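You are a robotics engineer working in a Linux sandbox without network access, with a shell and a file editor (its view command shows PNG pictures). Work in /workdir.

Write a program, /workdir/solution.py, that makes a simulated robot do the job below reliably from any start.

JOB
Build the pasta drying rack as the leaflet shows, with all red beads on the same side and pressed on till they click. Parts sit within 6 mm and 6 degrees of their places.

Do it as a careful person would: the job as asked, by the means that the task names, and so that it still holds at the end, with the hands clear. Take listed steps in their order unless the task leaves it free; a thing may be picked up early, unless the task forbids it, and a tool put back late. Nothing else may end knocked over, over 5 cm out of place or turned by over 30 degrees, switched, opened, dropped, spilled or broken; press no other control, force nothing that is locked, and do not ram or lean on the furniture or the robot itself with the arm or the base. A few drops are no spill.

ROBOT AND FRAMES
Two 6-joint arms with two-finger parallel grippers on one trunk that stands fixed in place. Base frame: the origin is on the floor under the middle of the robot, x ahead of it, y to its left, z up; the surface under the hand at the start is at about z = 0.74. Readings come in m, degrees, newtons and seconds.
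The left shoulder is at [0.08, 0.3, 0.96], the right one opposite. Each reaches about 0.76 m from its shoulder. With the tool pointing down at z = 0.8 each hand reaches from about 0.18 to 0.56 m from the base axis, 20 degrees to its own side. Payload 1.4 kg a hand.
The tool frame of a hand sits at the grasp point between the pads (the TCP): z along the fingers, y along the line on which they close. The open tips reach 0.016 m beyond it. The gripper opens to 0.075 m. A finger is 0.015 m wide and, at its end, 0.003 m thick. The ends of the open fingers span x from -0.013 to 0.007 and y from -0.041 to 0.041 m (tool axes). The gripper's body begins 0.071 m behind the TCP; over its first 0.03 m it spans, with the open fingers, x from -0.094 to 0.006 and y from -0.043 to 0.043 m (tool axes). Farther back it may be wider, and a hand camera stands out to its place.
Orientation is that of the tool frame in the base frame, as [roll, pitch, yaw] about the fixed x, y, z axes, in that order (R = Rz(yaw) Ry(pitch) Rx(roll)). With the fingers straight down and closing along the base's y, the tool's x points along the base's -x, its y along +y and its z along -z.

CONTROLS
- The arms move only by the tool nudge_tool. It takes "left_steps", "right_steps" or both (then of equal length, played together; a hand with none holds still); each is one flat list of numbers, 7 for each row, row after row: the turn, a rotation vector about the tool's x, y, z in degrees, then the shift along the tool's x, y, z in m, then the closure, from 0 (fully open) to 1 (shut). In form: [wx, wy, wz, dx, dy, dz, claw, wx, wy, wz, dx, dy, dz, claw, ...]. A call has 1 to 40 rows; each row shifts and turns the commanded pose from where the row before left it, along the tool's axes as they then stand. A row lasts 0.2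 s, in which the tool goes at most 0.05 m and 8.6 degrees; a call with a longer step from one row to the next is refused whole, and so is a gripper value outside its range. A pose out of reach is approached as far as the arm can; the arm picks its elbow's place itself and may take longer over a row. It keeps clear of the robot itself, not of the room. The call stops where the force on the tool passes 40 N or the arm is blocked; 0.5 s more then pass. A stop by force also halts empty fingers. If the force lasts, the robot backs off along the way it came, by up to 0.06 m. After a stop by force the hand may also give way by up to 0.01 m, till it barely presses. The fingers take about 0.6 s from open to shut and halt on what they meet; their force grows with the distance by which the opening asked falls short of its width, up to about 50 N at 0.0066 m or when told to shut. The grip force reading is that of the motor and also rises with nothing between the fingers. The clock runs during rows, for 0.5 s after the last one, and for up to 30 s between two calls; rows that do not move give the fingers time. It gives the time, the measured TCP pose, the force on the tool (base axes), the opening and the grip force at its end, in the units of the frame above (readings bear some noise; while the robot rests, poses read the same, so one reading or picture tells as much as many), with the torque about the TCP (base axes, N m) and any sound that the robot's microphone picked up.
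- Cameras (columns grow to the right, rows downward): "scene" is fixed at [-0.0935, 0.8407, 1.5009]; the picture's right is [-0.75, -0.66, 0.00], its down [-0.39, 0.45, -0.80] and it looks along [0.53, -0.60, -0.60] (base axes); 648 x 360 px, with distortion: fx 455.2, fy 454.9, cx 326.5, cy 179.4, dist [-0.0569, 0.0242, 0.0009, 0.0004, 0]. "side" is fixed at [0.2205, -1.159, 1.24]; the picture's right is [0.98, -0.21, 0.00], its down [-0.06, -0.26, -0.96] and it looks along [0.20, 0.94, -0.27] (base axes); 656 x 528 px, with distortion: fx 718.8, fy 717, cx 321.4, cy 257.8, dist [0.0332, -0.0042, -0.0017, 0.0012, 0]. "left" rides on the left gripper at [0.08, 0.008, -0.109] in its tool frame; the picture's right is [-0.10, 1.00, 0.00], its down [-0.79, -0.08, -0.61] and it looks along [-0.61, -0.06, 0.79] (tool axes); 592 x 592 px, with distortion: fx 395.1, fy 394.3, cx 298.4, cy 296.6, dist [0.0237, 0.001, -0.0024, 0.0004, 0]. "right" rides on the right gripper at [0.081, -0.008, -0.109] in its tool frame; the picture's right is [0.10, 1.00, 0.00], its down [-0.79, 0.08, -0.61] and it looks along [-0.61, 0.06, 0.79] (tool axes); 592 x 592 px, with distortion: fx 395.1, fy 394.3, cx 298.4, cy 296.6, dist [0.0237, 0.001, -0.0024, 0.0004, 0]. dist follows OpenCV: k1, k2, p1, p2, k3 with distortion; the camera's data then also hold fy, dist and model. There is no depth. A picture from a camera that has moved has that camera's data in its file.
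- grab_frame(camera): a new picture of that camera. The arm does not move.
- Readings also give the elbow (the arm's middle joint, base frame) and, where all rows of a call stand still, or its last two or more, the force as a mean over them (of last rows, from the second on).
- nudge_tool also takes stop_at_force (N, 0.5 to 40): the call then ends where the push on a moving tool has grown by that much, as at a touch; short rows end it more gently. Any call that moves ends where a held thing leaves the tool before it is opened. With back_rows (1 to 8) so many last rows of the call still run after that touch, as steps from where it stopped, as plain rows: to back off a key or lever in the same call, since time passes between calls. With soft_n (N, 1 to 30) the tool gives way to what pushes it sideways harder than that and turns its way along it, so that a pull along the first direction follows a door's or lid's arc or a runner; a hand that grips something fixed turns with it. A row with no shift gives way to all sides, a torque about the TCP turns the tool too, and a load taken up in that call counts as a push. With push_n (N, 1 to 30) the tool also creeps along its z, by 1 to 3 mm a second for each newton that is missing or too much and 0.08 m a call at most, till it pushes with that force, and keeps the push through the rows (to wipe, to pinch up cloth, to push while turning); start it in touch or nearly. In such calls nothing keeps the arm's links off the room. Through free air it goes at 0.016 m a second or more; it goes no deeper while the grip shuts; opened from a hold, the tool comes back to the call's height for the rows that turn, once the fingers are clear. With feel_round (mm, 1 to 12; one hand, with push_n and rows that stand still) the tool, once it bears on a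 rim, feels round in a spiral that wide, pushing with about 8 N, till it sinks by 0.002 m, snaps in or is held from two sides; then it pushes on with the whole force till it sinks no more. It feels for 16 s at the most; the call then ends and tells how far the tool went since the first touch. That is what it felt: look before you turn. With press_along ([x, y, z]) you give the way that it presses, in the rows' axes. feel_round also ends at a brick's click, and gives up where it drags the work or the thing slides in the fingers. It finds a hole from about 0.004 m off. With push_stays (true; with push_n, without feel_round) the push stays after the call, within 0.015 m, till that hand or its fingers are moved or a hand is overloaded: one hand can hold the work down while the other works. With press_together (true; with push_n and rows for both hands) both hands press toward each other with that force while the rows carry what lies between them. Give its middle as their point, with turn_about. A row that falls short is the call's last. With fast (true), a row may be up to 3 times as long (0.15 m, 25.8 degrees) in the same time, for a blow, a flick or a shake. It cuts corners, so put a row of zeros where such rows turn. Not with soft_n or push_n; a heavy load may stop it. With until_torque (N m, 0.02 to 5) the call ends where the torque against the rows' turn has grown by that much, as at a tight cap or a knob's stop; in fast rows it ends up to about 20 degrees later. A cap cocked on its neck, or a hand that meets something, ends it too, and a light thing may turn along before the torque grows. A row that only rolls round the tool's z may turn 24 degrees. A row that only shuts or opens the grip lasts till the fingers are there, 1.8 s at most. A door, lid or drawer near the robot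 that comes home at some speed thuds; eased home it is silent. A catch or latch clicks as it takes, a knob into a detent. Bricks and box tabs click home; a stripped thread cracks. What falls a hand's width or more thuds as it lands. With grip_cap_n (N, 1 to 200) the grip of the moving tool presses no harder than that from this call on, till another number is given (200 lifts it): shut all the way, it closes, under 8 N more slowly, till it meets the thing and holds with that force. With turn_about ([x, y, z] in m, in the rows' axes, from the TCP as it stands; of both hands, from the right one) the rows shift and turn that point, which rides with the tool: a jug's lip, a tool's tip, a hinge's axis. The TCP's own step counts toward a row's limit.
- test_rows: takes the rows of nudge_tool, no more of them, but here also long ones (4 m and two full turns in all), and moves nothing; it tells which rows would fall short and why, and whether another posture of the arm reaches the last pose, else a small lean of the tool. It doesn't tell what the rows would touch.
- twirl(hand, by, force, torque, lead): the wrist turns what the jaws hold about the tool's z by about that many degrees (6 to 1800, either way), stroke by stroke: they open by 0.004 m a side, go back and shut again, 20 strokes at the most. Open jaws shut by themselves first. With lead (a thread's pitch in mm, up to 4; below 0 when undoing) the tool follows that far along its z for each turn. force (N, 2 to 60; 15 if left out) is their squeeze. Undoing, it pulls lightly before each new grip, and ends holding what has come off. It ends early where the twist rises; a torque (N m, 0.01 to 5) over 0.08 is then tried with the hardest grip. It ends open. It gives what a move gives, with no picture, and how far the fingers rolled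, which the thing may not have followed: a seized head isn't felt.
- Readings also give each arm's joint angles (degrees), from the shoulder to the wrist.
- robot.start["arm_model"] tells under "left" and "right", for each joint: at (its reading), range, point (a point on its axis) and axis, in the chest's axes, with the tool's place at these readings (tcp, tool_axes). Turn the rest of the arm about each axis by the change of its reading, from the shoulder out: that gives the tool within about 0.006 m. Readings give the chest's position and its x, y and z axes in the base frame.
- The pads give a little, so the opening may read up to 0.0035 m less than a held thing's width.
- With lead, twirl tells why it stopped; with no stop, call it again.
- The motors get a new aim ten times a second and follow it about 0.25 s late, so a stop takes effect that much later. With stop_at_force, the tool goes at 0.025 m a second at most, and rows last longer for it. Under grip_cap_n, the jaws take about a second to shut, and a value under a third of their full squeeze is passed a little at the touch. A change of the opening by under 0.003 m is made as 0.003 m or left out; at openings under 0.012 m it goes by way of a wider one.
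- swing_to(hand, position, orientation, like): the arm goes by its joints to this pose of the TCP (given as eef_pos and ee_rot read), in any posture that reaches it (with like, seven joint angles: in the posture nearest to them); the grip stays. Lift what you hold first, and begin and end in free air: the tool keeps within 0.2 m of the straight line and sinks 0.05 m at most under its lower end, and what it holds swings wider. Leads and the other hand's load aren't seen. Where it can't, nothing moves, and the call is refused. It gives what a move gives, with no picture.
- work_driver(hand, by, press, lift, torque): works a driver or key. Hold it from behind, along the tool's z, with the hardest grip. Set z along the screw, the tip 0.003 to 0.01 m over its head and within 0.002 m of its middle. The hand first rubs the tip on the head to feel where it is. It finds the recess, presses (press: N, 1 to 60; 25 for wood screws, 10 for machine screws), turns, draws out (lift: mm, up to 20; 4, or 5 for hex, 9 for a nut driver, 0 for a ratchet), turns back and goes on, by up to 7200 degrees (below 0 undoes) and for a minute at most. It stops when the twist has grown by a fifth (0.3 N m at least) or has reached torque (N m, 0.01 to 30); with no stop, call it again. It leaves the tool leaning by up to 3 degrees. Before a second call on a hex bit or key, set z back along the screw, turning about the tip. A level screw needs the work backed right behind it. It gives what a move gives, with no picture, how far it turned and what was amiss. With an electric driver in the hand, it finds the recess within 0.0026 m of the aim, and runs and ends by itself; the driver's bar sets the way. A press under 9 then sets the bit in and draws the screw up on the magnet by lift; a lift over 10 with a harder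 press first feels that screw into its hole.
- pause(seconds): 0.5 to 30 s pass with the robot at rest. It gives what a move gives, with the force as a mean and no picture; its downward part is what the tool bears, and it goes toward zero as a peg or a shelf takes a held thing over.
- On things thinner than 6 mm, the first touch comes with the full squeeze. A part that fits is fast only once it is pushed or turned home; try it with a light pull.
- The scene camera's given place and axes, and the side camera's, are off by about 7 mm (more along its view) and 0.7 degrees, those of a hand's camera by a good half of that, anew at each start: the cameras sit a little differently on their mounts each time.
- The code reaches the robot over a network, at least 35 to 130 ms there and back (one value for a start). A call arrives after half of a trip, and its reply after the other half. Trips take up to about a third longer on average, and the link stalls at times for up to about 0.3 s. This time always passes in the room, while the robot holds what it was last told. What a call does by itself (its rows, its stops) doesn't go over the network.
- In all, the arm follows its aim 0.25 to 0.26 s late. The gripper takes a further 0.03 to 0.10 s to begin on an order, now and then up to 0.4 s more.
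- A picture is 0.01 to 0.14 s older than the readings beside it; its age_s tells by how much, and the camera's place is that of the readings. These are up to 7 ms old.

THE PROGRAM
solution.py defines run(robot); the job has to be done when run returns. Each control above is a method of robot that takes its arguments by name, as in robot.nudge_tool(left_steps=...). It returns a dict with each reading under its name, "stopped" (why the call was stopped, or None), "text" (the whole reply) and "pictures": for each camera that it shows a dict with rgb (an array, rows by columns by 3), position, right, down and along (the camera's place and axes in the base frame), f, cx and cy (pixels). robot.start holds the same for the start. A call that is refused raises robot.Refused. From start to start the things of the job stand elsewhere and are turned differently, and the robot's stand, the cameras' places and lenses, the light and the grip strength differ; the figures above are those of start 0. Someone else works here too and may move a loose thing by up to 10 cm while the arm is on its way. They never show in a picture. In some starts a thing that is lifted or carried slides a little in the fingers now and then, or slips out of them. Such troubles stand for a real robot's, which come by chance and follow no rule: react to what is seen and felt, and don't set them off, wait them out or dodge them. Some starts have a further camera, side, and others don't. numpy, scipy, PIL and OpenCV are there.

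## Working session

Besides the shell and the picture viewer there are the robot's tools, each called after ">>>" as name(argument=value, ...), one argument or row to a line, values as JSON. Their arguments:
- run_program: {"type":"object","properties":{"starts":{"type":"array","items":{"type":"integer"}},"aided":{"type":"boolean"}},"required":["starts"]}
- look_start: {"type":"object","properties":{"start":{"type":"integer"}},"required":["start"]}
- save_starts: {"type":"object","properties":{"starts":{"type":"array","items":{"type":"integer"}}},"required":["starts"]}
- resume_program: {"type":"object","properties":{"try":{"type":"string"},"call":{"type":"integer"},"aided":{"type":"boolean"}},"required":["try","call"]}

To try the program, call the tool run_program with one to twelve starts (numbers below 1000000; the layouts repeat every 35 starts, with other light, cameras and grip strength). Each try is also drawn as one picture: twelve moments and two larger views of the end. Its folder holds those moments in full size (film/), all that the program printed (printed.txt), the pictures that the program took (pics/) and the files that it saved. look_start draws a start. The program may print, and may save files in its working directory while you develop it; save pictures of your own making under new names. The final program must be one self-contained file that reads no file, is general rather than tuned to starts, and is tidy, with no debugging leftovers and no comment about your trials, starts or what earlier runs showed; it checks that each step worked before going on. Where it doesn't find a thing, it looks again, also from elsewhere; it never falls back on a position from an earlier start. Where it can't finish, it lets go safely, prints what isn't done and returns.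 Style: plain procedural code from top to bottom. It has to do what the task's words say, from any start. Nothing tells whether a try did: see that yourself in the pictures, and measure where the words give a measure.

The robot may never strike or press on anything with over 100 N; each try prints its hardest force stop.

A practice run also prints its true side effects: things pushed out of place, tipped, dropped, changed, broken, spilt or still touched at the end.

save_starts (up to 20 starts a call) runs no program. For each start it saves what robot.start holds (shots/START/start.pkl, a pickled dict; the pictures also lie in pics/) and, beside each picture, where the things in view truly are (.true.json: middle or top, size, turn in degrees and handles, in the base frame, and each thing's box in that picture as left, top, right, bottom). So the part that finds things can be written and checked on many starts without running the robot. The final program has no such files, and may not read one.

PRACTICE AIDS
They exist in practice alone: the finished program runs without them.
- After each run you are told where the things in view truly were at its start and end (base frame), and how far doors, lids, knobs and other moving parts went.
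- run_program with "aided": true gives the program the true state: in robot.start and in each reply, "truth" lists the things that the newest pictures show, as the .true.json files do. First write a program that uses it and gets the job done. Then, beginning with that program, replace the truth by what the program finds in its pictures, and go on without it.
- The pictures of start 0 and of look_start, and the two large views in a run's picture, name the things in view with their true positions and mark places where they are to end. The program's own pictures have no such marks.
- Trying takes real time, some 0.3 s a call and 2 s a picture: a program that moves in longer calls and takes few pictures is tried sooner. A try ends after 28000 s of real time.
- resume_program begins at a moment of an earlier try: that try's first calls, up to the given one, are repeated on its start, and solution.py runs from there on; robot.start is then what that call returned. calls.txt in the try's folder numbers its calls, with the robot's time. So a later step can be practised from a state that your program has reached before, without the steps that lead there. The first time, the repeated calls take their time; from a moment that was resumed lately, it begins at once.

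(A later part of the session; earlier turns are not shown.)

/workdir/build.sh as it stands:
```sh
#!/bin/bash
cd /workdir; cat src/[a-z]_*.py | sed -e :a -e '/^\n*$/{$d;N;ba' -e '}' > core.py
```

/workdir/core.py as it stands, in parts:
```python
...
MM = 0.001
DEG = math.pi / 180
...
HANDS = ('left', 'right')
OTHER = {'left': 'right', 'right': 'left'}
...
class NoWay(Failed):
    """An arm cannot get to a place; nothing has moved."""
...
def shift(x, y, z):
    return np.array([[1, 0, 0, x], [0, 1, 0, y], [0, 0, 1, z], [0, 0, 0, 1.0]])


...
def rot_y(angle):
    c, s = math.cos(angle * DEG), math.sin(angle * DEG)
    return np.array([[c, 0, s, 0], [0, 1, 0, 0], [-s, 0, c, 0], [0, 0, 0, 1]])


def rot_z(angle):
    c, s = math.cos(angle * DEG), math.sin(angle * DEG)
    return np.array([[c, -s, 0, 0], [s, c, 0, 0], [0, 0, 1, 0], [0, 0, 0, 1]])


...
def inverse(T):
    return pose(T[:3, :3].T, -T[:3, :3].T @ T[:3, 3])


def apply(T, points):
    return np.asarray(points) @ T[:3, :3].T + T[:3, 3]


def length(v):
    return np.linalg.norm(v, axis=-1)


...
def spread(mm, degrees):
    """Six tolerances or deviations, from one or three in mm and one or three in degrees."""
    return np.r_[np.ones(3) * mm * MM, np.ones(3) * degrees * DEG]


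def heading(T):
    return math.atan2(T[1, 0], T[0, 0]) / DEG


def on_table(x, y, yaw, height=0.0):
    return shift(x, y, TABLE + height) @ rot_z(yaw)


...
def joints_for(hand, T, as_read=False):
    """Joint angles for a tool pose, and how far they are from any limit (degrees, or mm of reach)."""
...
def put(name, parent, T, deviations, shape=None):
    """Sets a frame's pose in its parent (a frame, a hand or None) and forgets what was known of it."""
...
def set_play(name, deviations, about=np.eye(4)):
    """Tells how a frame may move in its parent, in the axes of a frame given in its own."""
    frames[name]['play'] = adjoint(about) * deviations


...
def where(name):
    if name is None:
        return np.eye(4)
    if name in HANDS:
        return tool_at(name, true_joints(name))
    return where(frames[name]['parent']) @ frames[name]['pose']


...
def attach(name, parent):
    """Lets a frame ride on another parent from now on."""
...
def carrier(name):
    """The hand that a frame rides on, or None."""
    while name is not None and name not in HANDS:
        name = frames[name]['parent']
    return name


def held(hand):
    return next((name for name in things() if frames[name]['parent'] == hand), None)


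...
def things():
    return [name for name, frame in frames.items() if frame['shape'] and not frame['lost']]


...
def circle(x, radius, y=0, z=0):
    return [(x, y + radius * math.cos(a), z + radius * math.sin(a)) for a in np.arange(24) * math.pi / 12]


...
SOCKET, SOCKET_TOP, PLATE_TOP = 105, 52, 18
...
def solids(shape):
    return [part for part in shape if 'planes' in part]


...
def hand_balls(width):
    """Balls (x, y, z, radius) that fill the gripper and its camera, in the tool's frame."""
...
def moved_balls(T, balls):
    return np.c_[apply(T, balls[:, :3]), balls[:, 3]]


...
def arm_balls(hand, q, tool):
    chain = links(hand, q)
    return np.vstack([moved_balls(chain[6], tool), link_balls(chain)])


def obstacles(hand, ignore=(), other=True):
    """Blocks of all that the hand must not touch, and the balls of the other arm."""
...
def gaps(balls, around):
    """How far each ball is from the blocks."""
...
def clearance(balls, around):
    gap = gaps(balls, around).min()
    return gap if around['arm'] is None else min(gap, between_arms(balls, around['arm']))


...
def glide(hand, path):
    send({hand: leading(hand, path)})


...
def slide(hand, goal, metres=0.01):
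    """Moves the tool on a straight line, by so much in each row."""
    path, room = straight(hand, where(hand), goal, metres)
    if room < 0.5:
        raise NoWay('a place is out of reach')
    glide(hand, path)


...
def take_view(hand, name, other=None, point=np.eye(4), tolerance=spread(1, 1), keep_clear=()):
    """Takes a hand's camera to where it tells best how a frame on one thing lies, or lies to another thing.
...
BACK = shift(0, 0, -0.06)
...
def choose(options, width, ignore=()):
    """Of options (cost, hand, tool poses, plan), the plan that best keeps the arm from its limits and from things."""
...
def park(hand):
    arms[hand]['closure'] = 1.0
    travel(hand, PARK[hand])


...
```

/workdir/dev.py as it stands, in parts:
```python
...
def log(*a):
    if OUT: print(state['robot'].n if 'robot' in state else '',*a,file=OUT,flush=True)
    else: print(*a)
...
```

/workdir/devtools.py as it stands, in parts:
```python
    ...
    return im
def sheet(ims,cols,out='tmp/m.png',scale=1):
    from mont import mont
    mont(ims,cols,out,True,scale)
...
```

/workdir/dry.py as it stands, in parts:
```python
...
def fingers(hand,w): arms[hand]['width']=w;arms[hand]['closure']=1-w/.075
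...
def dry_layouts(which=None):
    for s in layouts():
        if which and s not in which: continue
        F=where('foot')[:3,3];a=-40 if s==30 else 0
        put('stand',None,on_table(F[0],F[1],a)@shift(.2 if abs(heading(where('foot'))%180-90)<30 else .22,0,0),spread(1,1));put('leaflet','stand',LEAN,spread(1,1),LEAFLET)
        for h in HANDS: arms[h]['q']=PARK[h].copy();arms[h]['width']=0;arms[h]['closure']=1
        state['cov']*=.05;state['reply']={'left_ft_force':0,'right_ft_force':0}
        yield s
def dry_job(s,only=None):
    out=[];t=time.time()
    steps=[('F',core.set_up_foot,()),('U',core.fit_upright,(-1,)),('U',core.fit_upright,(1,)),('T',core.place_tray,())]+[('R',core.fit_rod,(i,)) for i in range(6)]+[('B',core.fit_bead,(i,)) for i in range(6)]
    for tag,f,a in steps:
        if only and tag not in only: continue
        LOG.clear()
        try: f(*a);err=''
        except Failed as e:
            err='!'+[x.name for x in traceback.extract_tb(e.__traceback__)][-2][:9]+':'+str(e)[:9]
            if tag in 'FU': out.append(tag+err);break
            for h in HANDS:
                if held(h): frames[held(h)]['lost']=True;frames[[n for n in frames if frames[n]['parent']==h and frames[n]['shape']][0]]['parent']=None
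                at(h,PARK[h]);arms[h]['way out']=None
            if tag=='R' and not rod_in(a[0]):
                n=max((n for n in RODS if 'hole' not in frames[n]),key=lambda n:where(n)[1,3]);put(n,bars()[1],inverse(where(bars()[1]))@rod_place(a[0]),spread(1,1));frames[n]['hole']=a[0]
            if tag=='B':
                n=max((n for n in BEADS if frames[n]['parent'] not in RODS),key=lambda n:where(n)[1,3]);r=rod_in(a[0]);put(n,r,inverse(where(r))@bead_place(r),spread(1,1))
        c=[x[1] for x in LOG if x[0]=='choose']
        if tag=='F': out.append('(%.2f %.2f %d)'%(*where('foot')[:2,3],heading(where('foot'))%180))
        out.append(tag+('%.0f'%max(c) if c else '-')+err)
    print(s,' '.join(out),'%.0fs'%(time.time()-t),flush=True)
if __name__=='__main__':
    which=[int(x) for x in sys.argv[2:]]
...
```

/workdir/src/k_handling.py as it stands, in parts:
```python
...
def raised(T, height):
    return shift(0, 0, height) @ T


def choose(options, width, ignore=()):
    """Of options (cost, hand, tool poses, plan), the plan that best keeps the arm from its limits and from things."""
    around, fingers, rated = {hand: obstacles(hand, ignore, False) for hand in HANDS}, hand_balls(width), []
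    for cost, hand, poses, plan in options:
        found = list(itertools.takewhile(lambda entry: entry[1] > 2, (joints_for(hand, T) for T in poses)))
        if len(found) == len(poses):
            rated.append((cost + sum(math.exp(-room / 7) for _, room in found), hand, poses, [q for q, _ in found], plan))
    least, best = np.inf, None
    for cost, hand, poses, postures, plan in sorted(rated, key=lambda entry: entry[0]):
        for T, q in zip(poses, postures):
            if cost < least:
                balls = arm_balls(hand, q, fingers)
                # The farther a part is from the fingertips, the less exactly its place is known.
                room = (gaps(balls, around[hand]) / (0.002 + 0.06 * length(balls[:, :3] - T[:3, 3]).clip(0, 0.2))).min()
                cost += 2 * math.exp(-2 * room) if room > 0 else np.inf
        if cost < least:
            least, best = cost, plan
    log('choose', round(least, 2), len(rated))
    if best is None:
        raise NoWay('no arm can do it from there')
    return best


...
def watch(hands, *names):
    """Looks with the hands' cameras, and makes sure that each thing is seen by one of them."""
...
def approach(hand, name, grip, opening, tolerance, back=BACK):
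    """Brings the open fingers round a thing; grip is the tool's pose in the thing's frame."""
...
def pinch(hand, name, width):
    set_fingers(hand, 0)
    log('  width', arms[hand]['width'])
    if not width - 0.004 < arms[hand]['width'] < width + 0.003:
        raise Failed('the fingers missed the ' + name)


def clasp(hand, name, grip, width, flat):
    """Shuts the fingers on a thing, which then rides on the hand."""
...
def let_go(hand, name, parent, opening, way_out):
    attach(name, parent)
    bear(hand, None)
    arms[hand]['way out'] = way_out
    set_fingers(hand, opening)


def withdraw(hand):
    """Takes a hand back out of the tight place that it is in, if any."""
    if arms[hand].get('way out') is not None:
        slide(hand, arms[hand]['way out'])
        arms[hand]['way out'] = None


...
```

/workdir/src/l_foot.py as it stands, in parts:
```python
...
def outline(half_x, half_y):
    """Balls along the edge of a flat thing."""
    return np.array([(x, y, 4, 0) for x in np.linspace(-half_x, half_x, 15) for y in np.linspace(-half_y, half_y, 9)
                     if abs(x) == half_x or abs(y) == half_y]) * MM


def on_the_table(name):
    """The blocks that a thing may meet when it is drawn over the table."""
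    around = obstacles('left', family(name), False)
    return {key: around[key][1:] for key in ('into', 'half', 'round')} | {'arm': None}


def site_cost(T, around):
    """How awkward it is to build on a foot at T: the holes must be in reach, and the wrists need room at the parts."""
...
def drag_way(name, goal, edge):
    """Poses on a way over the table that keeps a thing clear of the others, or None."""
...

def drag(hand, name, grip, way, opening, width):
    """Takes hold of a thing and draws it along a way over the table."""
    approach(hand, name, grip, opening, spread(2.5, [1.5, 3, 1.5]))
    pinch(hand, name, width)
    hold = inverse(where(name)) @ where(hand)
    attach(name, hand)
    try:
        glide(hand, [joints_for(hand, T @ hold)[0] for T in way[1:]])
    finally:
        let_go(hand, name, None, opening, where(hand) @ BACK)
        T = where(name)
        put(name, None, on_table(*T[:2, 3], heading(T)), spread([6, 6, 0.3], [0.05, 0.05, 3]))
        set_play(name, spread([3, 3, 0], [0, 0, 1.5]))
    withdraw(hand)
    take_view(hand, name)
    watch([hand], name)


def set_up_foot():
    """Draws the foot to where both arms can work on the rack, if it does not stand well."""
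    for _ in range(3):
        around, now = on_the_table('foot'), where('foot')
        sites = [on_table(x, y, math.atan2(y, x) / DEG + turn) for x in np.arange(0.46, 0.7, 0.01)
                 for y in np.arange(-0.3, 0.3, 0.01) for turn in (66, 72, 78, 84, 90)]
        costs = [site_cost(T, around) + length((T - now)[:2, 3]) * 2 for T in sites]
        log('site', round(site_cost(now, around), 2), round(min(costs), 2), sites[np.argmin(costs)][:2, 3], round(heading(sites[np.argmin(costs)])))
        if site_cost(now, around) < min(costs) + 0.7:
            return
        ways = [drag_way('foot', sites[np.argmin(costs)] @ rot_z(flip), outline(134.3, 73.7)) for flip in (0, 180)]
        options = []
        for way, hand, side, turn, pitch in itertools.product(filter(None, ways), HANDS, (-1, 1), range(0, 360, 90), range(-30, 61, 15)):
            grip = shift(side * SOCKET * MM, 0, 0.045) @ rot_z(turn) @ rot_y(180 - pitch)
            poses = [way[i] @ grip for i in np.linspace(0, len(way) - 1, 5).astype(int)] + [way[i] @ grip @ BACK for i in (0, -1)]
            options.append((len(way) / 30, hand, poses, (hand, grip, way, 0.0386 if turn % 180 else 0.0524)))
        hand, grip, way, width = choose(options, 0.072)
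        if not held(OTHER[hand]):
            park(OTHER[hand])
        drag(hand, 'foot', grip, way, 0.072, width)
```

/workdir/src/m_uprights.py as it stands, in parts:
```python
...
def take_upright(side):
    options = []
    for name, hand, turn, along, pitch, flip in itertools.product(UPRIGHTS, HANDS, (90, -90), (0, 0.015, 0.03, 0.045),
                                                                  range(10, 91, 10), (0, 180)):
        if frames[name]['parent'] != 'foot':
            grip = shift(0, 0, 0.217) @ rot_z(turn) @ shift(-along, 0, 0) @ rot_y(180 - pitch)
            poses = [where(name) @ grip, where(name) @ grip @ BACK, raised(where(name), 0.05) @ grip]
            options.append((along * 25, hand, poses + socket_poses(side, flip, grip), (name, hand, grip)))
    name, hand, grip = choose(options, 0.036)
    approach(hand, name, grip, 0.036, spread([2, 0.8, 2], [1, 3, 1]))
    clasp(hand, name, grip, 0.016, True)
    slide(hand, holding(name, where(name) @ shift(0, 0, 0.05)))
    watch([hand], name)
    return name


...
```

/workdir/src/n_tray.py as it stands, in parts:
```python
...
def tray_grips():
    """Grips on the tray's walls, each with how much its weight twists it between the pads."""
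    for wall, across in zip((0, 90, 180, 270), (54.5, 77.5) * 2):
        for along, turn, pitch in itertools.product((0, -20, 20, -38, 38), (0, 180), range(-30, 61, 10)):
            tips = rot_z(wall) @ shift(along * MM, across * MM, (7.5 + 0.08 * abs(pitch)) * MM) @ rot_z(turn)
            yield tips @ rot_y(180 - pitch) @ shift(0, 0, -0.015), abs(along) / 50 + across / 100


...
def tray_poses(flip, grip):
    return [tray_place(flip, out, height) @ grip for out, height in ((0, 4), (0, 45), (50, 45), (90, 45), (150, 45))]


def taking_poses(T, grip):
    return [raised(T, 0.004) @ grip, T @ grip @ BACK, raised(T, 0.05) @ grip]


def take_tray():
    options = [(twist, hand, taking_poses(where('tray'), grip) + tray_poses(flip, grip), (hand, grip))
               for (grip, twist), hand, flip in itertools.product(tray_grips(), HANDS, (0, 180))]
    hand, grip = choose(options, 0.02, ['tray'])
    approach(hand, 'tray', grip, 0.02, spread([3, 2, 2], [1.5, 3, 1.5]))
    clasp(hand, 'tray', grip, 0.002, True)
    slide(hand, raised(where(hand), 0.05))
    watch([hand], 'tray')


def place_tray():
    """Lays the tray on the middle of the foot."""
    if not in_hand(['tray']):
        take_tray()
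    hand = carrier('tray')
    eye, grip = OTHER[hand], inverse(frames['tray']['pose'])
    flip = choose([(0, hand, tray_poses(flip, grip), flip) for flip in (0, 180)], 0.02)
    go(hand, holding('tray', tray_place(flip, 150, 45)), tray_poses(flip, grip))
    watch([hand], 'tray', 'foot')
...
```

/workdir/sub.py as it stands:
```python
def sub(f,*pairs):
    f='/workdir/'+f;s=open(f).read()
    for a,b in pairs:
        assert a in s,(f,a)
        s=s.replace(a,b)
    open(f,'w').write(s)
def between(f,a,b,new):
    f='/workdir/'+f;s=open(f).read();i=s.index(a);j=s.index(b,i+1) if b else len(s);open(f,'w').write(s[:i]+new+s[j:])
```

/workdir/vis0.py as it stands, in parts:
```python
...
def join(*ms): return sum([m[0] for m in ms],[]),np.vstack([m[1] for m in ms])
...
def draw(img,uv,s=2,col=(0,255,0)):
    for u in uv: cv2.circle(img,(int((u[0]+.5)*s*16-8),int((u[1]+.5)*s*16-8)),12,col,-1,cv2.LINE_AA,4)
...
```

View /workdir/runs/032_start26/film.png

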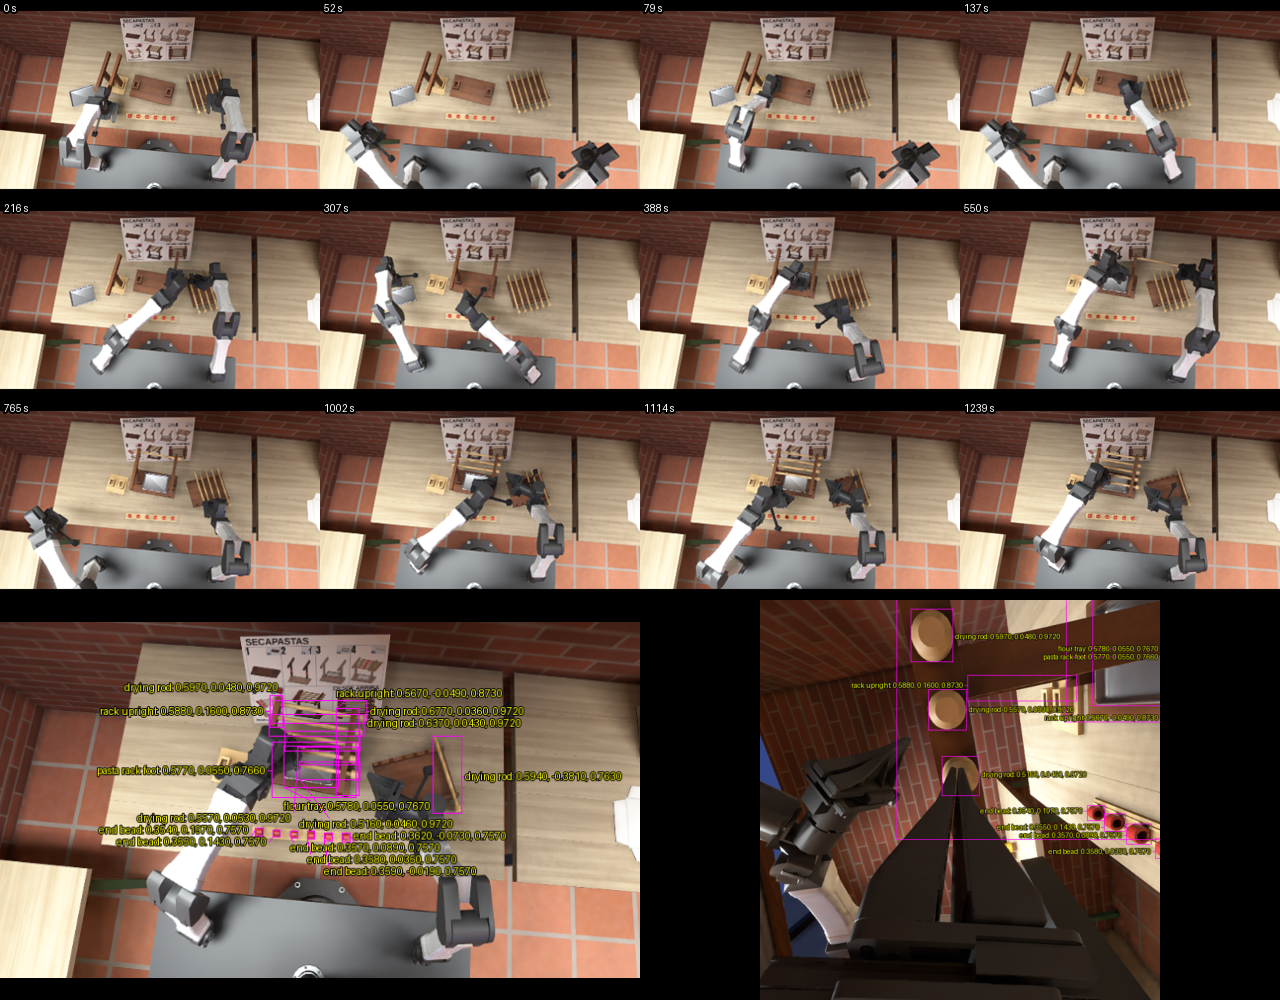

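```bash
cd /workdir; cat > top.py <<'EOF'
from dry import *
def top(title='',S=330):
    im=np.full((int(.85*S),int(1.35*S),3),255,np.uint8)
    px=lambda p:(int((.75-p[1])*S),int((.95-p[0])*S))
    for x in np.arange(.2,.95,.1): cv2.line(im,px((x,.75)),px((x,-.6)),(230,230,230))
    for y in np.arange(-.5,.75,.1): cv2.line(im,px((.1,y)),px((.95,y)),(230,230,230) if abs(y)>.01 else (180,180,180))
    for n in things():
        col={'r':(0,140,200),'b':(0,0,255),'t':(200,100,0),'u':(0,120,0)}.get(n[0],(60,60,60))
        for part in solids(frames[n]['shape']):
            P=apply(where(n),part['middle']+part['half']*np.array(list(itertools.product((-1,1),repeat=3))))
            cv2.polylines(im,[cv2.convexHull(np.array([px(p) for p in P]))],True,col,1)
    for y in(.3,-.3): cv2.circle(im,px((.1,y)),4,(0,0,0),-1)
    cv2.putText(im,str(title),(5,18),0,.6,(0,0,0),2);return im
def tops(ims,cols=3):
    while len(ims)%cols: ims.append(ims[0]*0+255)
    cv2.imwrite('tmp/m.png',np.vstack([np.hstack(ims[i:i+cols]) for i in range(0,len(ims),cols)]))
if __name__=='__main__': tops([top(s) for s in dry_layouts([int(x) for x in sys.argv[1:]])])
EOF
python top.py 1 2 23 27 30 8 31 44 6 10 29 20
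```

```text
(no output)
```

View /workdir/tmp/m.png

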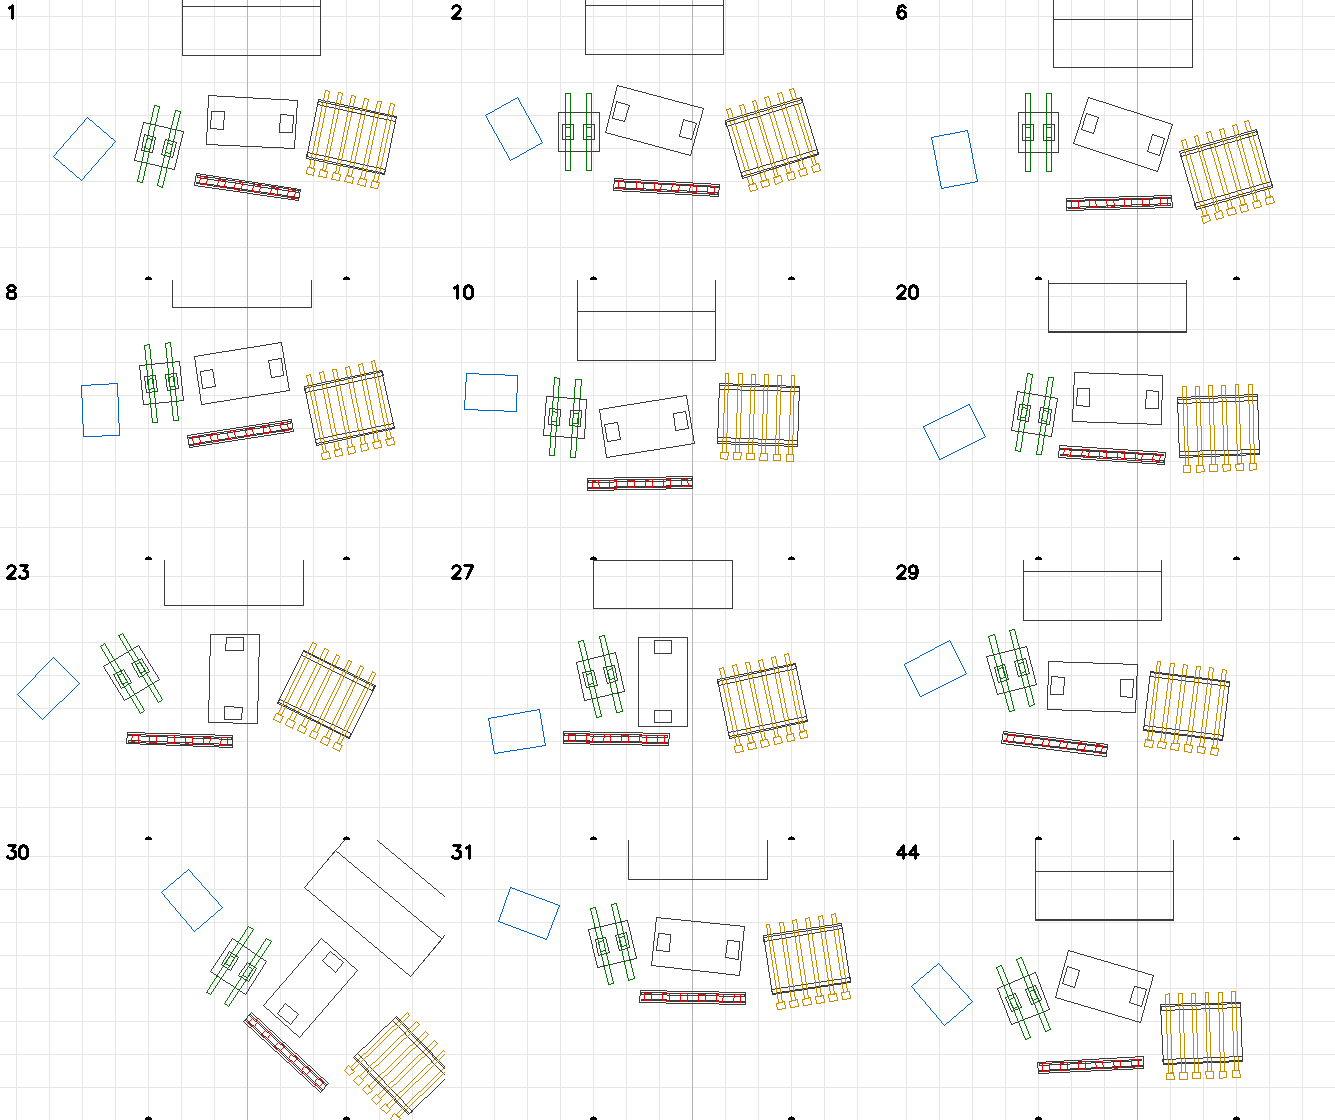

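```bash
cd /workdir; cat > t4.py <<'EOF'
from top import *
def why(options,width,ignore=()):
    options=list(options);res=[]
    for cost,hand,poses,plan in options:
        f=[joints_for(hand,T) for T in poses];r=min(x[1] for x in f)
        res.append((r,hand,poses,f,plan))
    res.sort(key=lambda e:-e[0])
    print(' options',len(options))
    for r,hand,poses,f,plan in res[:N]:
        i=int(np.argmin([x[1] for x in f]));out=[]
        for T,(q,_) in zip(poses,f):
            b=arm_balls(hand,q,hand_balls(width));best=(9,)
            for n in things()+['room']:
                if n in ignore or (n!='room' and carrier(n)): continue
                a=obstacles(hand,[m for m in things() if m!=n],False)
                if n!='room': a={k:a[k][3:] for k in('into','half','round')}
                g=gaps(b,a);best=min(best,(g.min(),n,int(g.argmin())-len(b)))
            out.append(best)
        j=int(np.argmin([o[0] for o in out]))
        print('  %s room %.0f at %d q=%s | gap %.0f %s ball %d at %d'%(hand,r,i,f[i][0].round(0),out[j][0]*1000,*out[j][1:],j))
_ch=core.choose
def ch(options,width,ignore=()):
    options=list(options)
    try: return _ch(options,width,ignore)
    except NoWay: why(options,width,ignore);raise
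core.choose=ch
N=4
if __name__=='__main__':
    for s in dry_layouts([int(x) for x in sys.argv[2:]]):
        dry_job(s,sys.argv[1])
EOF
python t4.py F 1 2 23 27 30; python t4.py FU 8 31
```

```text
 options 224
  left room 62 at 4 q=[-19.  56.  76.   3.   6.  -6.] | gap -3 foot ball -219 at 3
  right room 60 at 6 q=[ 30.  43.  90.  11. -28.  32.] | gap -10 foot ball -237 at 4
  left room 57 at 5 q=[-30.  37. 117. -31.  23. -14.] | gap -3 foot ball -197 at 3
  right room 50 at 6 q=[ 34.  41. 107. -19. -38.  26.] | gap -10 foot ball -237 at 4
1 F!ch:no arm ca 4s
 options 224
  left room 70 at 0 q=[-7. 48. 92. -5. -5.  5.] | gap -8 foot ball -229 at 4
  left room 57 at 0 q=[-8. 57. 68. 25. -4.  6.] | gap -8 foot ball -229 at 4
  left room 56 at 5 q=[-36.  38. 116. -32.  18. -11.] | gap -3 foot ball -185 at 4
  left room 51 at 5 q=[ -6.  35. 122. -37.  -8.   5.] | gap -8 foot ball -209 at 4
2 F!ch:no arm ca 4s
 options 224
  left room 35 at 4 q=[-33.  66.  56.  17.  21. -23.] | gap -0 foot ball -12 at 4
  left room 29 at 5 q=[-11.  45.  93.  26. -59.  71.] | gap -12 foot ball -12 at 4
  right room 8 at 4 q=[ 18.  79.  34.  36.  54. -53.] | gap -23 rod 5 ball -12 at 4
  left room -12 at 4 q=[-10.  83.  14.  69.   2.  -7.] | gap 6 upright 1 ball -4 at 4
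23 F!ch:no arm ca 4s
 options 112
  left room 28 at 5 q=[ -5.  43.  96.  33. -60.  80.] | gap -29 upright 0 ball -19 at 5
  right room 14 at 4 q=[ 14.  76.  41.  32.  54. -53.] | gap -19 rod 4 ball -12 at 3
  left room 6 at 4 q=[-35.  78.  31.  30.  20. -21.] | gap -20 upright 1 ball -20 at 5
  right room -12 at 4 q=[ 17.  85.  14.  59.  40. -58.] | gap 1 foot ball -208 at 1
27 F!ch:no arm ca 4s
 options 224
  right room 51 at 5 q=[ 16.  39.  94.  19. -37.  48.] | gap -1 foot ball -219 at 1
  right room 49 at 5 q=[ -2.  45.  76.  39.  23. -47.] | gap -2 foot ball -251 at 1
  right room 42 at 5 q=[ 37.  29. 102.  42. -29.  76.] | gap -9 foot ball -228 at 1
  right room 42 at 6 q=[ 12.  15. 133.  -3. -31.  37.] | gap -3 foot ball -251 at 1
30 F!ch:no arm ca 4s
 options 576
  left room 7 at 5 q=[-45.  67.  32. -10.  54.  -0.] | gap -5 upright 0 ball -27 at 0
  left room 7 at 5 q=[-45.  67.  32. -10.  54.  -0.] | gap -5 upright 1 ball -29 at 0
  left room -2 at 5 q=[-44.  77.  14.  -0.  53.  -0.] | gap -9 upright 0 ball -27 at 0
  left room -2 at 5 q=[-44.  77.  14.  -0.  53.  -0.] | gap -9 upright 1 ball -29 at 0
8 (0.67 0.02 99) F- U!ch:no arm ca 3s
 options 576
  left room 25 at 1 q=[-24.  23. 130. -63.  37.   0.] | gap -9 upright 1 ball -29 at 0
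  left room 24 at 1 q=[-25.  21. 133. -64.  38.   0.] | gap -5 upright 1 ball -29 at 0
  left room 22 at 1 q=[-15.  18. 138. -66.  28.   0.] | gap -9 upright 0 ball -29 at 0
  left room 21 at 1 q=[-16.  15. 141. -67.  29.   0.] | gap -5 upright 0 ball -29 at 0
31 (0.65 -0.01 89) F0 U!ch:no arm ca 7s
```

```bash
cd /workdir; python - <<'EOF'
from sub import *
between('src/l_foot.py','def set_up_foot',None,'''def set_up_foot():
    """Draws the foot to where both arms can work on the rack, if it does not stand well."""
    for _ in range(5):
        around, now = on_the_table('foot'), where('foot')
        sites = [on_table(x, y, math.atan2(y, x) / DEG + turn) for x in np.arange(0.46, 0.7, 0.01)
                 for y in np.arange(-0.3, 0.3, 0.01) for turn in (66, 72, 78, 84, 90)]
        costs = [site_cost(T, around) + length((T - now)[:2, 3]) * 2 for T in sites]
        log('site', round(site_cost(now, around), 2), round(min(costs), 2), sites[np.argmin(costs)][:2, 3], round(heading(sites[np.argmin(costs)])))
        if site_cost(now, around) < min(costs) + 0.7:
            return
        ways = [drag_way('foot', sites[np.argmin(costs)] @ rot_z(flip), outline(134.3, 73.7)) for flip in (0, 180)]
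        options = []
        for whole, share, hand, side, turn, pitch in itertools.product(filter(None, ways), (1, 0.7, 0.4), HANDS, (-1, 1),
                                                                       range(0, 360, 90), range(-30, 61, 10)):
            grip = shift(side * SOCKET * MM, 0, 0.045) @ rot_z(turn) @ rot_y(180 - pitch)
            way = whole[:math.ceil(len(whole) * share)]
            poses = [way[i] @ grip for i in np.linspace(0, len(way) - 1, 5).astype(int)] + [way[i] @ grip @ BACK for i in (0, -1)]
            options.append((len(whole) / 10 + 5 * (1 - share), hand, poses, (hand, grip, way, 0.0386 if turn % 180 else 0.0524)))
        hand, grip, way, width = choose(options, 0.072, ['foot'])
        if not held(OTHER[hand]):
            park(OTHER[hand])
        drag(hand, 'foot', grip, way, 0.072, width)


''')
sub('src/m_uprights.py',("(0, 0.015, 0.03, 0.045),","np.arange(0, 0.1, 0.015),"))
EOF
./build.sh; python t4.py FU 1 2 23 27 30 8 31 &  python t4.py FUT 3 10 14 16 17 20 22 29; wait
```

```text
1 (0.61 0.01 78) F1 U1 U0 14s
 options 1600
  left room 20 at 4 q=[-19.  68.  46.  51. -59.  72.] | gap -48 upright 1 ball -3 at 3
  left room 18 at 4 q=[-17.  69.  44.  55. -59.  76.] | gap -46 upright 1 ball -11 at 3
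  left room 17 at 4 q=[-37.  69.  43.  21.  20. -18.] | gap -41 upright 0 ball -11 at 3
  left room 16 at 4 q=[-15.  70.  42.  60. -60.  80.] | gap -24 upright 1 ball -11 at 6
3 (0.60 0.02 79) F1 U1 U0 Tinf!ch:no arm ca 15s
2 (0.60 0.09 86) F1 U0 U0 13s
 options 1600
  left room 55 at 2 q=[ 27.  55.  67.  21. -18.  23.] | gap -48 upright 0 ball -11 at 3
  left room 55 at 0 q=[ 26.  63.  70.   1. -21.  19.] | gap -44 upright 0 ball -11 at 3
  left room 55 at 7 q=[-45.  23. 120.   7.  28. -39.] | gap -46 upright 0 ball -11 at 3
  left room 53 at 7 q=[-44.  26. 122.  -8.  33. -33.] | gap -45 upright 0 ball -11 at 3
10 (0.56 0.13 91) F1 U0 U0 Tinf!ch:no arm ca 13s
 options 1600
  left room 49 at 4 q=[-23.  56.  64.  21.   7.  -9.] | gap -24 upright 1 ball -10 at 3
  left room 49 at 1 q=[ 30.  30. 126. -25. -11.   9.] | gap -29 upright 1 ball -10 at 3
  left room 47 at 1 q=[ 31.  22. 128.  -9.  -9.  11.] | gap -13 upright 1 ball -21 at 4
  left room 45 at 1 q=[ 31.  28. 130. -27. -11.  10.] | gap -14 upright 1 ball -49 at 3
14 (0.61 -0.00 77) F1 U1 U0 Tinf!ch:no arm ca 13s
 options 1600
  left room 49 at 4 q=[-27.  56.  64.  22.  11. -14.] | gap -13 upright 1 ball -20 at 4
  left room 48 at 1 q=[  3.  20. 127.  13.  35. -58.] | gap -13 upright 1 ball -21 at 4
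  left room 46 at 1 q=[  7.  25. 129.  -4.  42. -49.] | gap -16 upright 1 ball -10 at 3
  left room 44 at 1 q=[  4.  24. 131.  -2.  44. -53.] | gap -13 upright 1 ball -20 at 4
16 (0.62 -0.03 81) F3 U2 U0 Tinf!ch:no arm ca 14s
8 (0.67 0.02 99) F- U2 U0 38s
 options 1600
  left room 51 at 1 q=[ 36.  41.  93.  31. -37.  66.] | gap -25 upright 0 ball -10 at 3
  left room 49 at 1 q=[ 39.  40.  94.  33. -38.  69.] | gap -13 upright 0 ball -21 at 4
  left room 46 at 1 q=[ 41.  39.  95.  34. -39.  72.] | gap -13 upright 0 ball -21 at 4
  left room 46 at 4 q=[-30.  54.  62.  34.   6. -10.] | gap -14 upright 0 ball -57 at 3
17 (0.57 -0.06 71) F1 U1 U0 Tinf!ch:no arm ca 13s
23 (0.61 0.10 87) F5 U0 U0 12s
 options 1600
  left room 57 at 7 q=[-22.  22. 118.  11.   8. -14.] | gap -14 upright 1 ball -57 at 3
  left room 54 at 7 q=[-22.  24. 121.  -3.  10. -12.] | gap -24 upright 1 ball -10 at 3
  left room 53 at 7 q=[-22.  28. 122. -19.  12. -10.] | gap -29 upright 1 ball -10 at 3
  left room 49 at 7 q=[-23.  20. 126.  -5.  11. -13.] | gap -13 upright 1 ball -21 at 4
20 (0.62 0.06 83) F1 U1 U0 Tinf!ch:no arm ca 16s
 options 1600
  left room 36 at 1 q=[ 40.  33. 113.  28. -50.  82.] | gap -47 upright 1 ball -11 at 3
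  left room 34 at 4 q=[-42.  63.  55.  18.  26. -25.] | gap -48 upright 1 ball -11 at 3
  left room 33 at 4 q=[-17.  61.  55.  52. -49.  74.] | gap -18 upright 0 ball -11 at 6
  left room 32 at 4 q=[-19.  61.  55.  50. -48.  71.] | gap -39 upright 0 ball -11 at 6
22 (0.59 -0.00 83) F1 U1 U0 Tinf!ch:no arm ca 13s
27 (0.63 0.06 83) F6 U1 U0 23s
 options 1600
  left room 50 at 7 q=[-40.  20. 125.   0.  21. -27.] | gap -41 upright 1 ball -11 at 3
  left room 48 at 7 q=[-39.  24. 127. -16.  25. -23.] | gap -38 upright 1 ball -11 at 3
  left room 48 at 7 q=[-38.  30. 127. -33.  27. -17.] | gap -34 upright 1 ball -11 at 3
  left room 44 at 7 q=[-41.  21. 131. -16.  26. -24.] | gap -39 upright 1 ball -11 at 3
29 (0.60 0.13 84) F1 U0 U0 Tinf!ch:no arm ca 12s
30 (0.53 -0.22 55) F4 U2 U1 29s
31 (0.65 -0.01 89) F1 U2 U0 41s
```

```bash
cd /workdir; python - <<'EOF'
from sub import *
between('src/l_foot.py','def drag(',None,'''def draw(name, goal, grips, edge, opening):
    """Takes hold of a thing and draws it over the table toward a goal, as far as one grip allows.
    The grips are given as the tool's pose on the thing and the width between the fingers."""
    options, ways = [], filter(None, (drag_way(name, goal @ rot_z(flip), edge) for flip in (0, 180)))
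    for whole, share, hand, (grip, width) in itertools.product(ways, (1, 0.7, 0.4), HANDS, grips):
        way = whole[:math.ceil(len(whole) * share)]
        poses = [way[i] @ grip for i in np.linspace(0, len(way) - 1, 5).astype(int)] + [way[i] @ grip @ BACK for i in (0, -1)]
        options.append((len(whole) / 10 + 5 * (1 - share), hand, poses, (hand, grip, width, way)))
    hand, grip, width, way = choose(options, opening, [name])
    park(OTHER[hand])
    approach(hand, name, grip, opening, spread(2.5, [1.5, 3, 1.5]))
    pinch(hand, name, width)
    hold = inverse(where(name)) @ where(hand)
    attach(name, hand)
    try:
        glide(hand, [joints_for(hand, T @ hold)[0] for T in way[1:]])
    finally:
        let_go(hand, name, None, opening, where(hand) @ BACK)
        T = where(name)
        put(name, None, on_table(*T[:2, 3], heading(T)), spread([6, 6, 0.3], [0.05, 0.05, 3]))
        set_play(name, spread([3, 3, 0], [0, 0, 1.5]))
    withdraw(hand)
    take_view(hand, name)
    watch([hand], name)


def set_up_foot():
    """Draws the foot to where both arms can work on the rack, if it does not stand well."""
    grips = [(shift(side * SOCKET * MM, 0, 0.045) @ rot_z(turn) @ rot_y(180 - pitch), 0.0386 if turn % 180 else 0.0524)
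             for side, turn, pitch in itertools.product((-1, 1), range(0, 360, 90), range(-30, 61, 10))]
    for _ in range(5):
        around, now = on_the_table('foot'), where('foot')
        sites = [on_table(x, y, math.atan2(y, x) / DEG + turn) for x in np.arange(0.46, 0.7, 0.01)
                 for y in np.arange(-0.3, 0.3, 0.01) for turn in (66, 72, 78, 84, 90)]
        costs = [site_cost(T, around) + length((T - now)[:2, 3]) * 2 for T in sites]
        log('site', round(site_cost(now, around), 2), round(min(costs), 2), sites[np.argmin(costs)][:2, 3], round(heading(sites[np.argmin(costs)])))
        if site_cost(now, around) < min(costs) + 0.7:
            return
        draw('foot', sites[np.argmin(costs)], grips, outline(134.3, 73.7), 0.072)


''')
between('src/n_tray.py','def take_tray','def place_tray','''def bring_tray_near():
    """Draws the tray to where it can be taken in the grip that suits the foot best."""
    hand, grip = choose([(twist, hand, tray_poses(flip, grip), (hand, grip))
                         for (grip, twist), hand, flip in itertools.product(tray_grips(), ['left'], (0, 180))], 0.02, ['tray'])
    around, edge, now, options = on_the_table('tray'), outline(78, 55), where('tray'), []
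    for x, y, yaw in itertools.product(np.arange(0.3, 0.6, 0.03), np.arange(0.2, 0.7, 0.03), range(0, 360, 15)):
        T = on_table(x, y, yaw)
        effort = length((T - now)[:2, 3]) * 3 + abs((yaw - heading(now) + 90) % 180 - 90) / 90
        options.append((effort + math.exp((0.02 - clearance(moved_balls(T, edge), around)) / 0.01), hand, taking_poses(T, grip), T))
    draw('tray', choose(options, 0.02, ['tray']), [(raised(grip, -0.009) if False else grip, 0.002) for grip, twist in tray_grips() if twist < 1.2], edge, 0.02)


def take_tray():
    for most in (2, 3, 5, np.inf):
        options = [(twist, hand, taking_poses(where('tray'), grip) + tray_poses(flip, grip), (hand, grip))
                   for (grip, twist), hand, flip in itertools.product(tray_grips(), HANDS, (0, 180))]
        try:
            hand, grip = choose(options, 0.02, ['tray'], most)
            break
        except NoWay:
            bring_tray_near()
    else:
        raise NoWay('the tray cannot be taken')
    approach(hand, 'tray', grip, 0.02, spread([3, 2, 2], [1.5, 3, 1.5]))
    clasp(hand, 'tray', grip, 0.002, True)
    slide(hand, raised(where(hand), 0.05))
    watch([hand], 'tray')


''')
sub('src/n_tray.py',("(raised(grip, -0.009) if False else grip, 0.002)","(grip, 0.002)"))
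sub('src/k_handling.py',("def choose(options, width, ignore=()):","def choose(options, width, ignore=(), most=np.inf):"),("least, best = np.inf, None\n    for cost, hand, poses, postures","least, best = most, None\n    for cost, hand, poses, postures"))
sub('t4.py',("def ch(options,width,ignore=()):","def ch(options,width,ignore=(),most=np.inf):"),("return _ch(options,width,ignore)","return _ch(options,width,ignore,most)"),("why(options,width,ignore);raise","(most==np.inf and why(options,width,ignore));raise"))
sub('dry.py',("out.append(tag+('%.0f'%max(c) if c else '-')+err)","out.append(tag+('/'.join('%.1f'%x for x in c) if tag=='T' else '%.0f'%max(c) if c else '-')+err)"))
EOF
./build.sh; python t4.py FUT 3 10 14 16 17 &  python t4.py FUT 20 22 29 30 8 31; wait
```

```text
 options 800
  left room 58 at 4 q=[-51.  31. 114.  -7.  30. -29.] | gap -43 upright 0 ball -11 at 0
  left room 58 at 4 q=[-51.  31. 114.  -7.  30. -29.] | gap -43 upright 0 ball -11 at 0
  left room 57 at 4 q=[-53.  29. 117.  -8.  31. -31.] | gap -44 upright 0 ball -11 at 0
  left room 57 at 4 q=[-53.  29. 117.  -8.  31. -31.] | gap -44 upright 0 ball -11 at 0
3 (0.60 0.02 79) F1 U1 U0 T2.0/inf!ch:no arm ca 15s
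10 (0.56 0.13 91) F1 U0 U0 T2.0/0.7/0.6/3.3/0.8/0.1 21s
 options 800
  left room 54 at 4 q=[-38.  33. 111.  -2.  34. -35.] | gap -13 upright 0 ball -21 at 1
  left room 54 at 4 q=[-38.  33. 111.  -2.  34. -35.] | gap -13 upright 0 ball -21 at 1
  left room 53 at 4 q=[-40.  31. 114.  -2.  35. -37.] | gap -7 upright 0 ball -22 at 1
  left room 53 at 4 q=[-40.  31. 114.  -2.  35. -37.] | gap -7 upright 0 ball -22 at 1
8 (0.67 0.02 99) F- U2 U0 T2.0/inf!ch:no arm ca 37s
 options 800
  left room 58 at 4 q=[-52.  31. 114.  -7.  30. -29.] | gap -43 upright 0 ball -11 at 0
  left room 58 at 4 q=[-52.  31. 114.  -7.  30. -29.] | gap -43 upright 0 ball -11 at 0
  left room 55 at 0 q=[-41.  63.  73. -13.  25. -15.] | gap -38 upright 0 ball -11 at 0
  left room 55 at 0 q=[-41.  63.  73. -13.  25. -15.] | gap -38 upright 0 ball -11 at 0
14 (0.61 -0.00 77) F1 U1 U0 T2.0/inf!ch:no arm ca 13s
 options 800
  left room 59 at 4 q=[-46.  31. 114.  -8.  29. -28.] | gap -42 upright 0 ball -11 at 0
  left room 59 at 4 q=[-46.  31. 114.  -8.  29. -28.] | gap -42 upright 0 ball -11 at 0
  left room 57 at 4 q=[-48.  29. 118.  -8.  31. -30.] | gap -43 upright 0 ball -11 at 0
  left room 57 at 4 q=[-48.  29. 118.  -8.  31. -30.] | gap -43 upright 0 ball -11 at 0
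20 (0.62 0.06 83) F1 U1 U0 T2.0/inf!ch:no arm ca 16s
 options 800
  left room 57 at 4 q=[-35.  25. 118.  -0.  16. -21.] | gap -13 upright 1 ball -21 at 1
  left room 57 at 4 q=[-35.  25. 118.  -0.  16. -21.] | gap -13 upright 1 ball -21 at 1
  left room 55 at 4 q=[-34.  29. 120. -15.  19. -17.] | gap -13 upright 1 ball -20 at 1
  left room 55 at 4 q=[-34.  29. 120. -15.  19. -17.] | gap -13 upright 1 ball -20 at 1
16 (0.62 -0.03 81) F3 U2 U0 T2.0/inf!ch:no arm ca 14s
 options 4080
  left room 57 at 1 q=[ 51.  45. 108. -27. -31.  20.] | gap -15 room ball -12 at 0
  left room 56 at 1 q=[ 48.  42. 114. -32. -28.  18.] | gap -15 room ball -12 at 0
  left room 56 at 1 q=[ 50.  46. 108. -32. -18.  11.] | gap -15 room ball -12 at 0
  left room 55 at 1 q=[ 53.  49. 100. -22. -33.  22.] | gap -15 room ball -12 at 0
22 (0.59 -0.00 83) F1 U1 U0 T2.0/5.0/inf!ch:no arm ca 15s
 options 800
  left room 58 at 4 q=[-59.  31. 114.  -7.  30. -30.] | gap -43 upright 1 ball -11 at 0
  left room 58 at 4 q=[-59.  31. 114.  -7.  30. -30.] | gap -43 upright 1 ball -11 at 0
  left room 55 at 1 q=[-30.  57.  67.   6.   9.  -7.] | gap -29 upright 0 ball -10 at 0
  left room 55 at 1 q=[-30.  57.  67.   6.   9.  -7.] | gap -29 upright 0 ball -10 at 0
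17 (0.57 -0.06 71) F1 U1 U0 T2.0/inf!ch:no arm ca 13s
29 (0.60 0.13 84) F1 U0 U0 T2.0/0.8/0.5/2.7/0.9/0.2 19s
 options 800
  left room 53 at 4 q=[-47.  34. 122. -35.  11.  -6.] | gap -15 upright 1 ball -11 at 0
  left room 53 at 4 q=[-47.  34. 122. -35.  11.  -6.] | gap -15 upright 1 ball -11 at 0
  left room 50 at 1 q=[-44.  59.  64.   7.   7.  -6.] | gap -14 upright 1 ball -11 at 0
  left room 50 at 1 q=[-44.  59.  64.   7.   7.  -6.] | gap -14 upright 1 ball -11 at 0
30 (0.53 -0.22 55) F4 U2 U1 T2.0/inf!ch:no arm ca 29s
 options 800
  left room 58 at 4 q=[-36.  29. 117. -11.  26. -25.] | gap -13 upright 0 ball -21 at 1
  left room 58 at 4 q=[-36.  29. 117. -11.  26. -25.] | gap -13 upright 0 ball -21 at 1
  left room 55 at 0 q=[-26.  63.  74. -14.  21. -13.] | gap -11 foot ball -208 at 0
  left room 55 at 0 q=[-26.  63.  74. -14.  21. -13.] | gap -11 foot ball -208 at 0
31 (0.65 -0.01 89) F1 U2 U0 T2.0/inf!ch:no arm ca 40s
```

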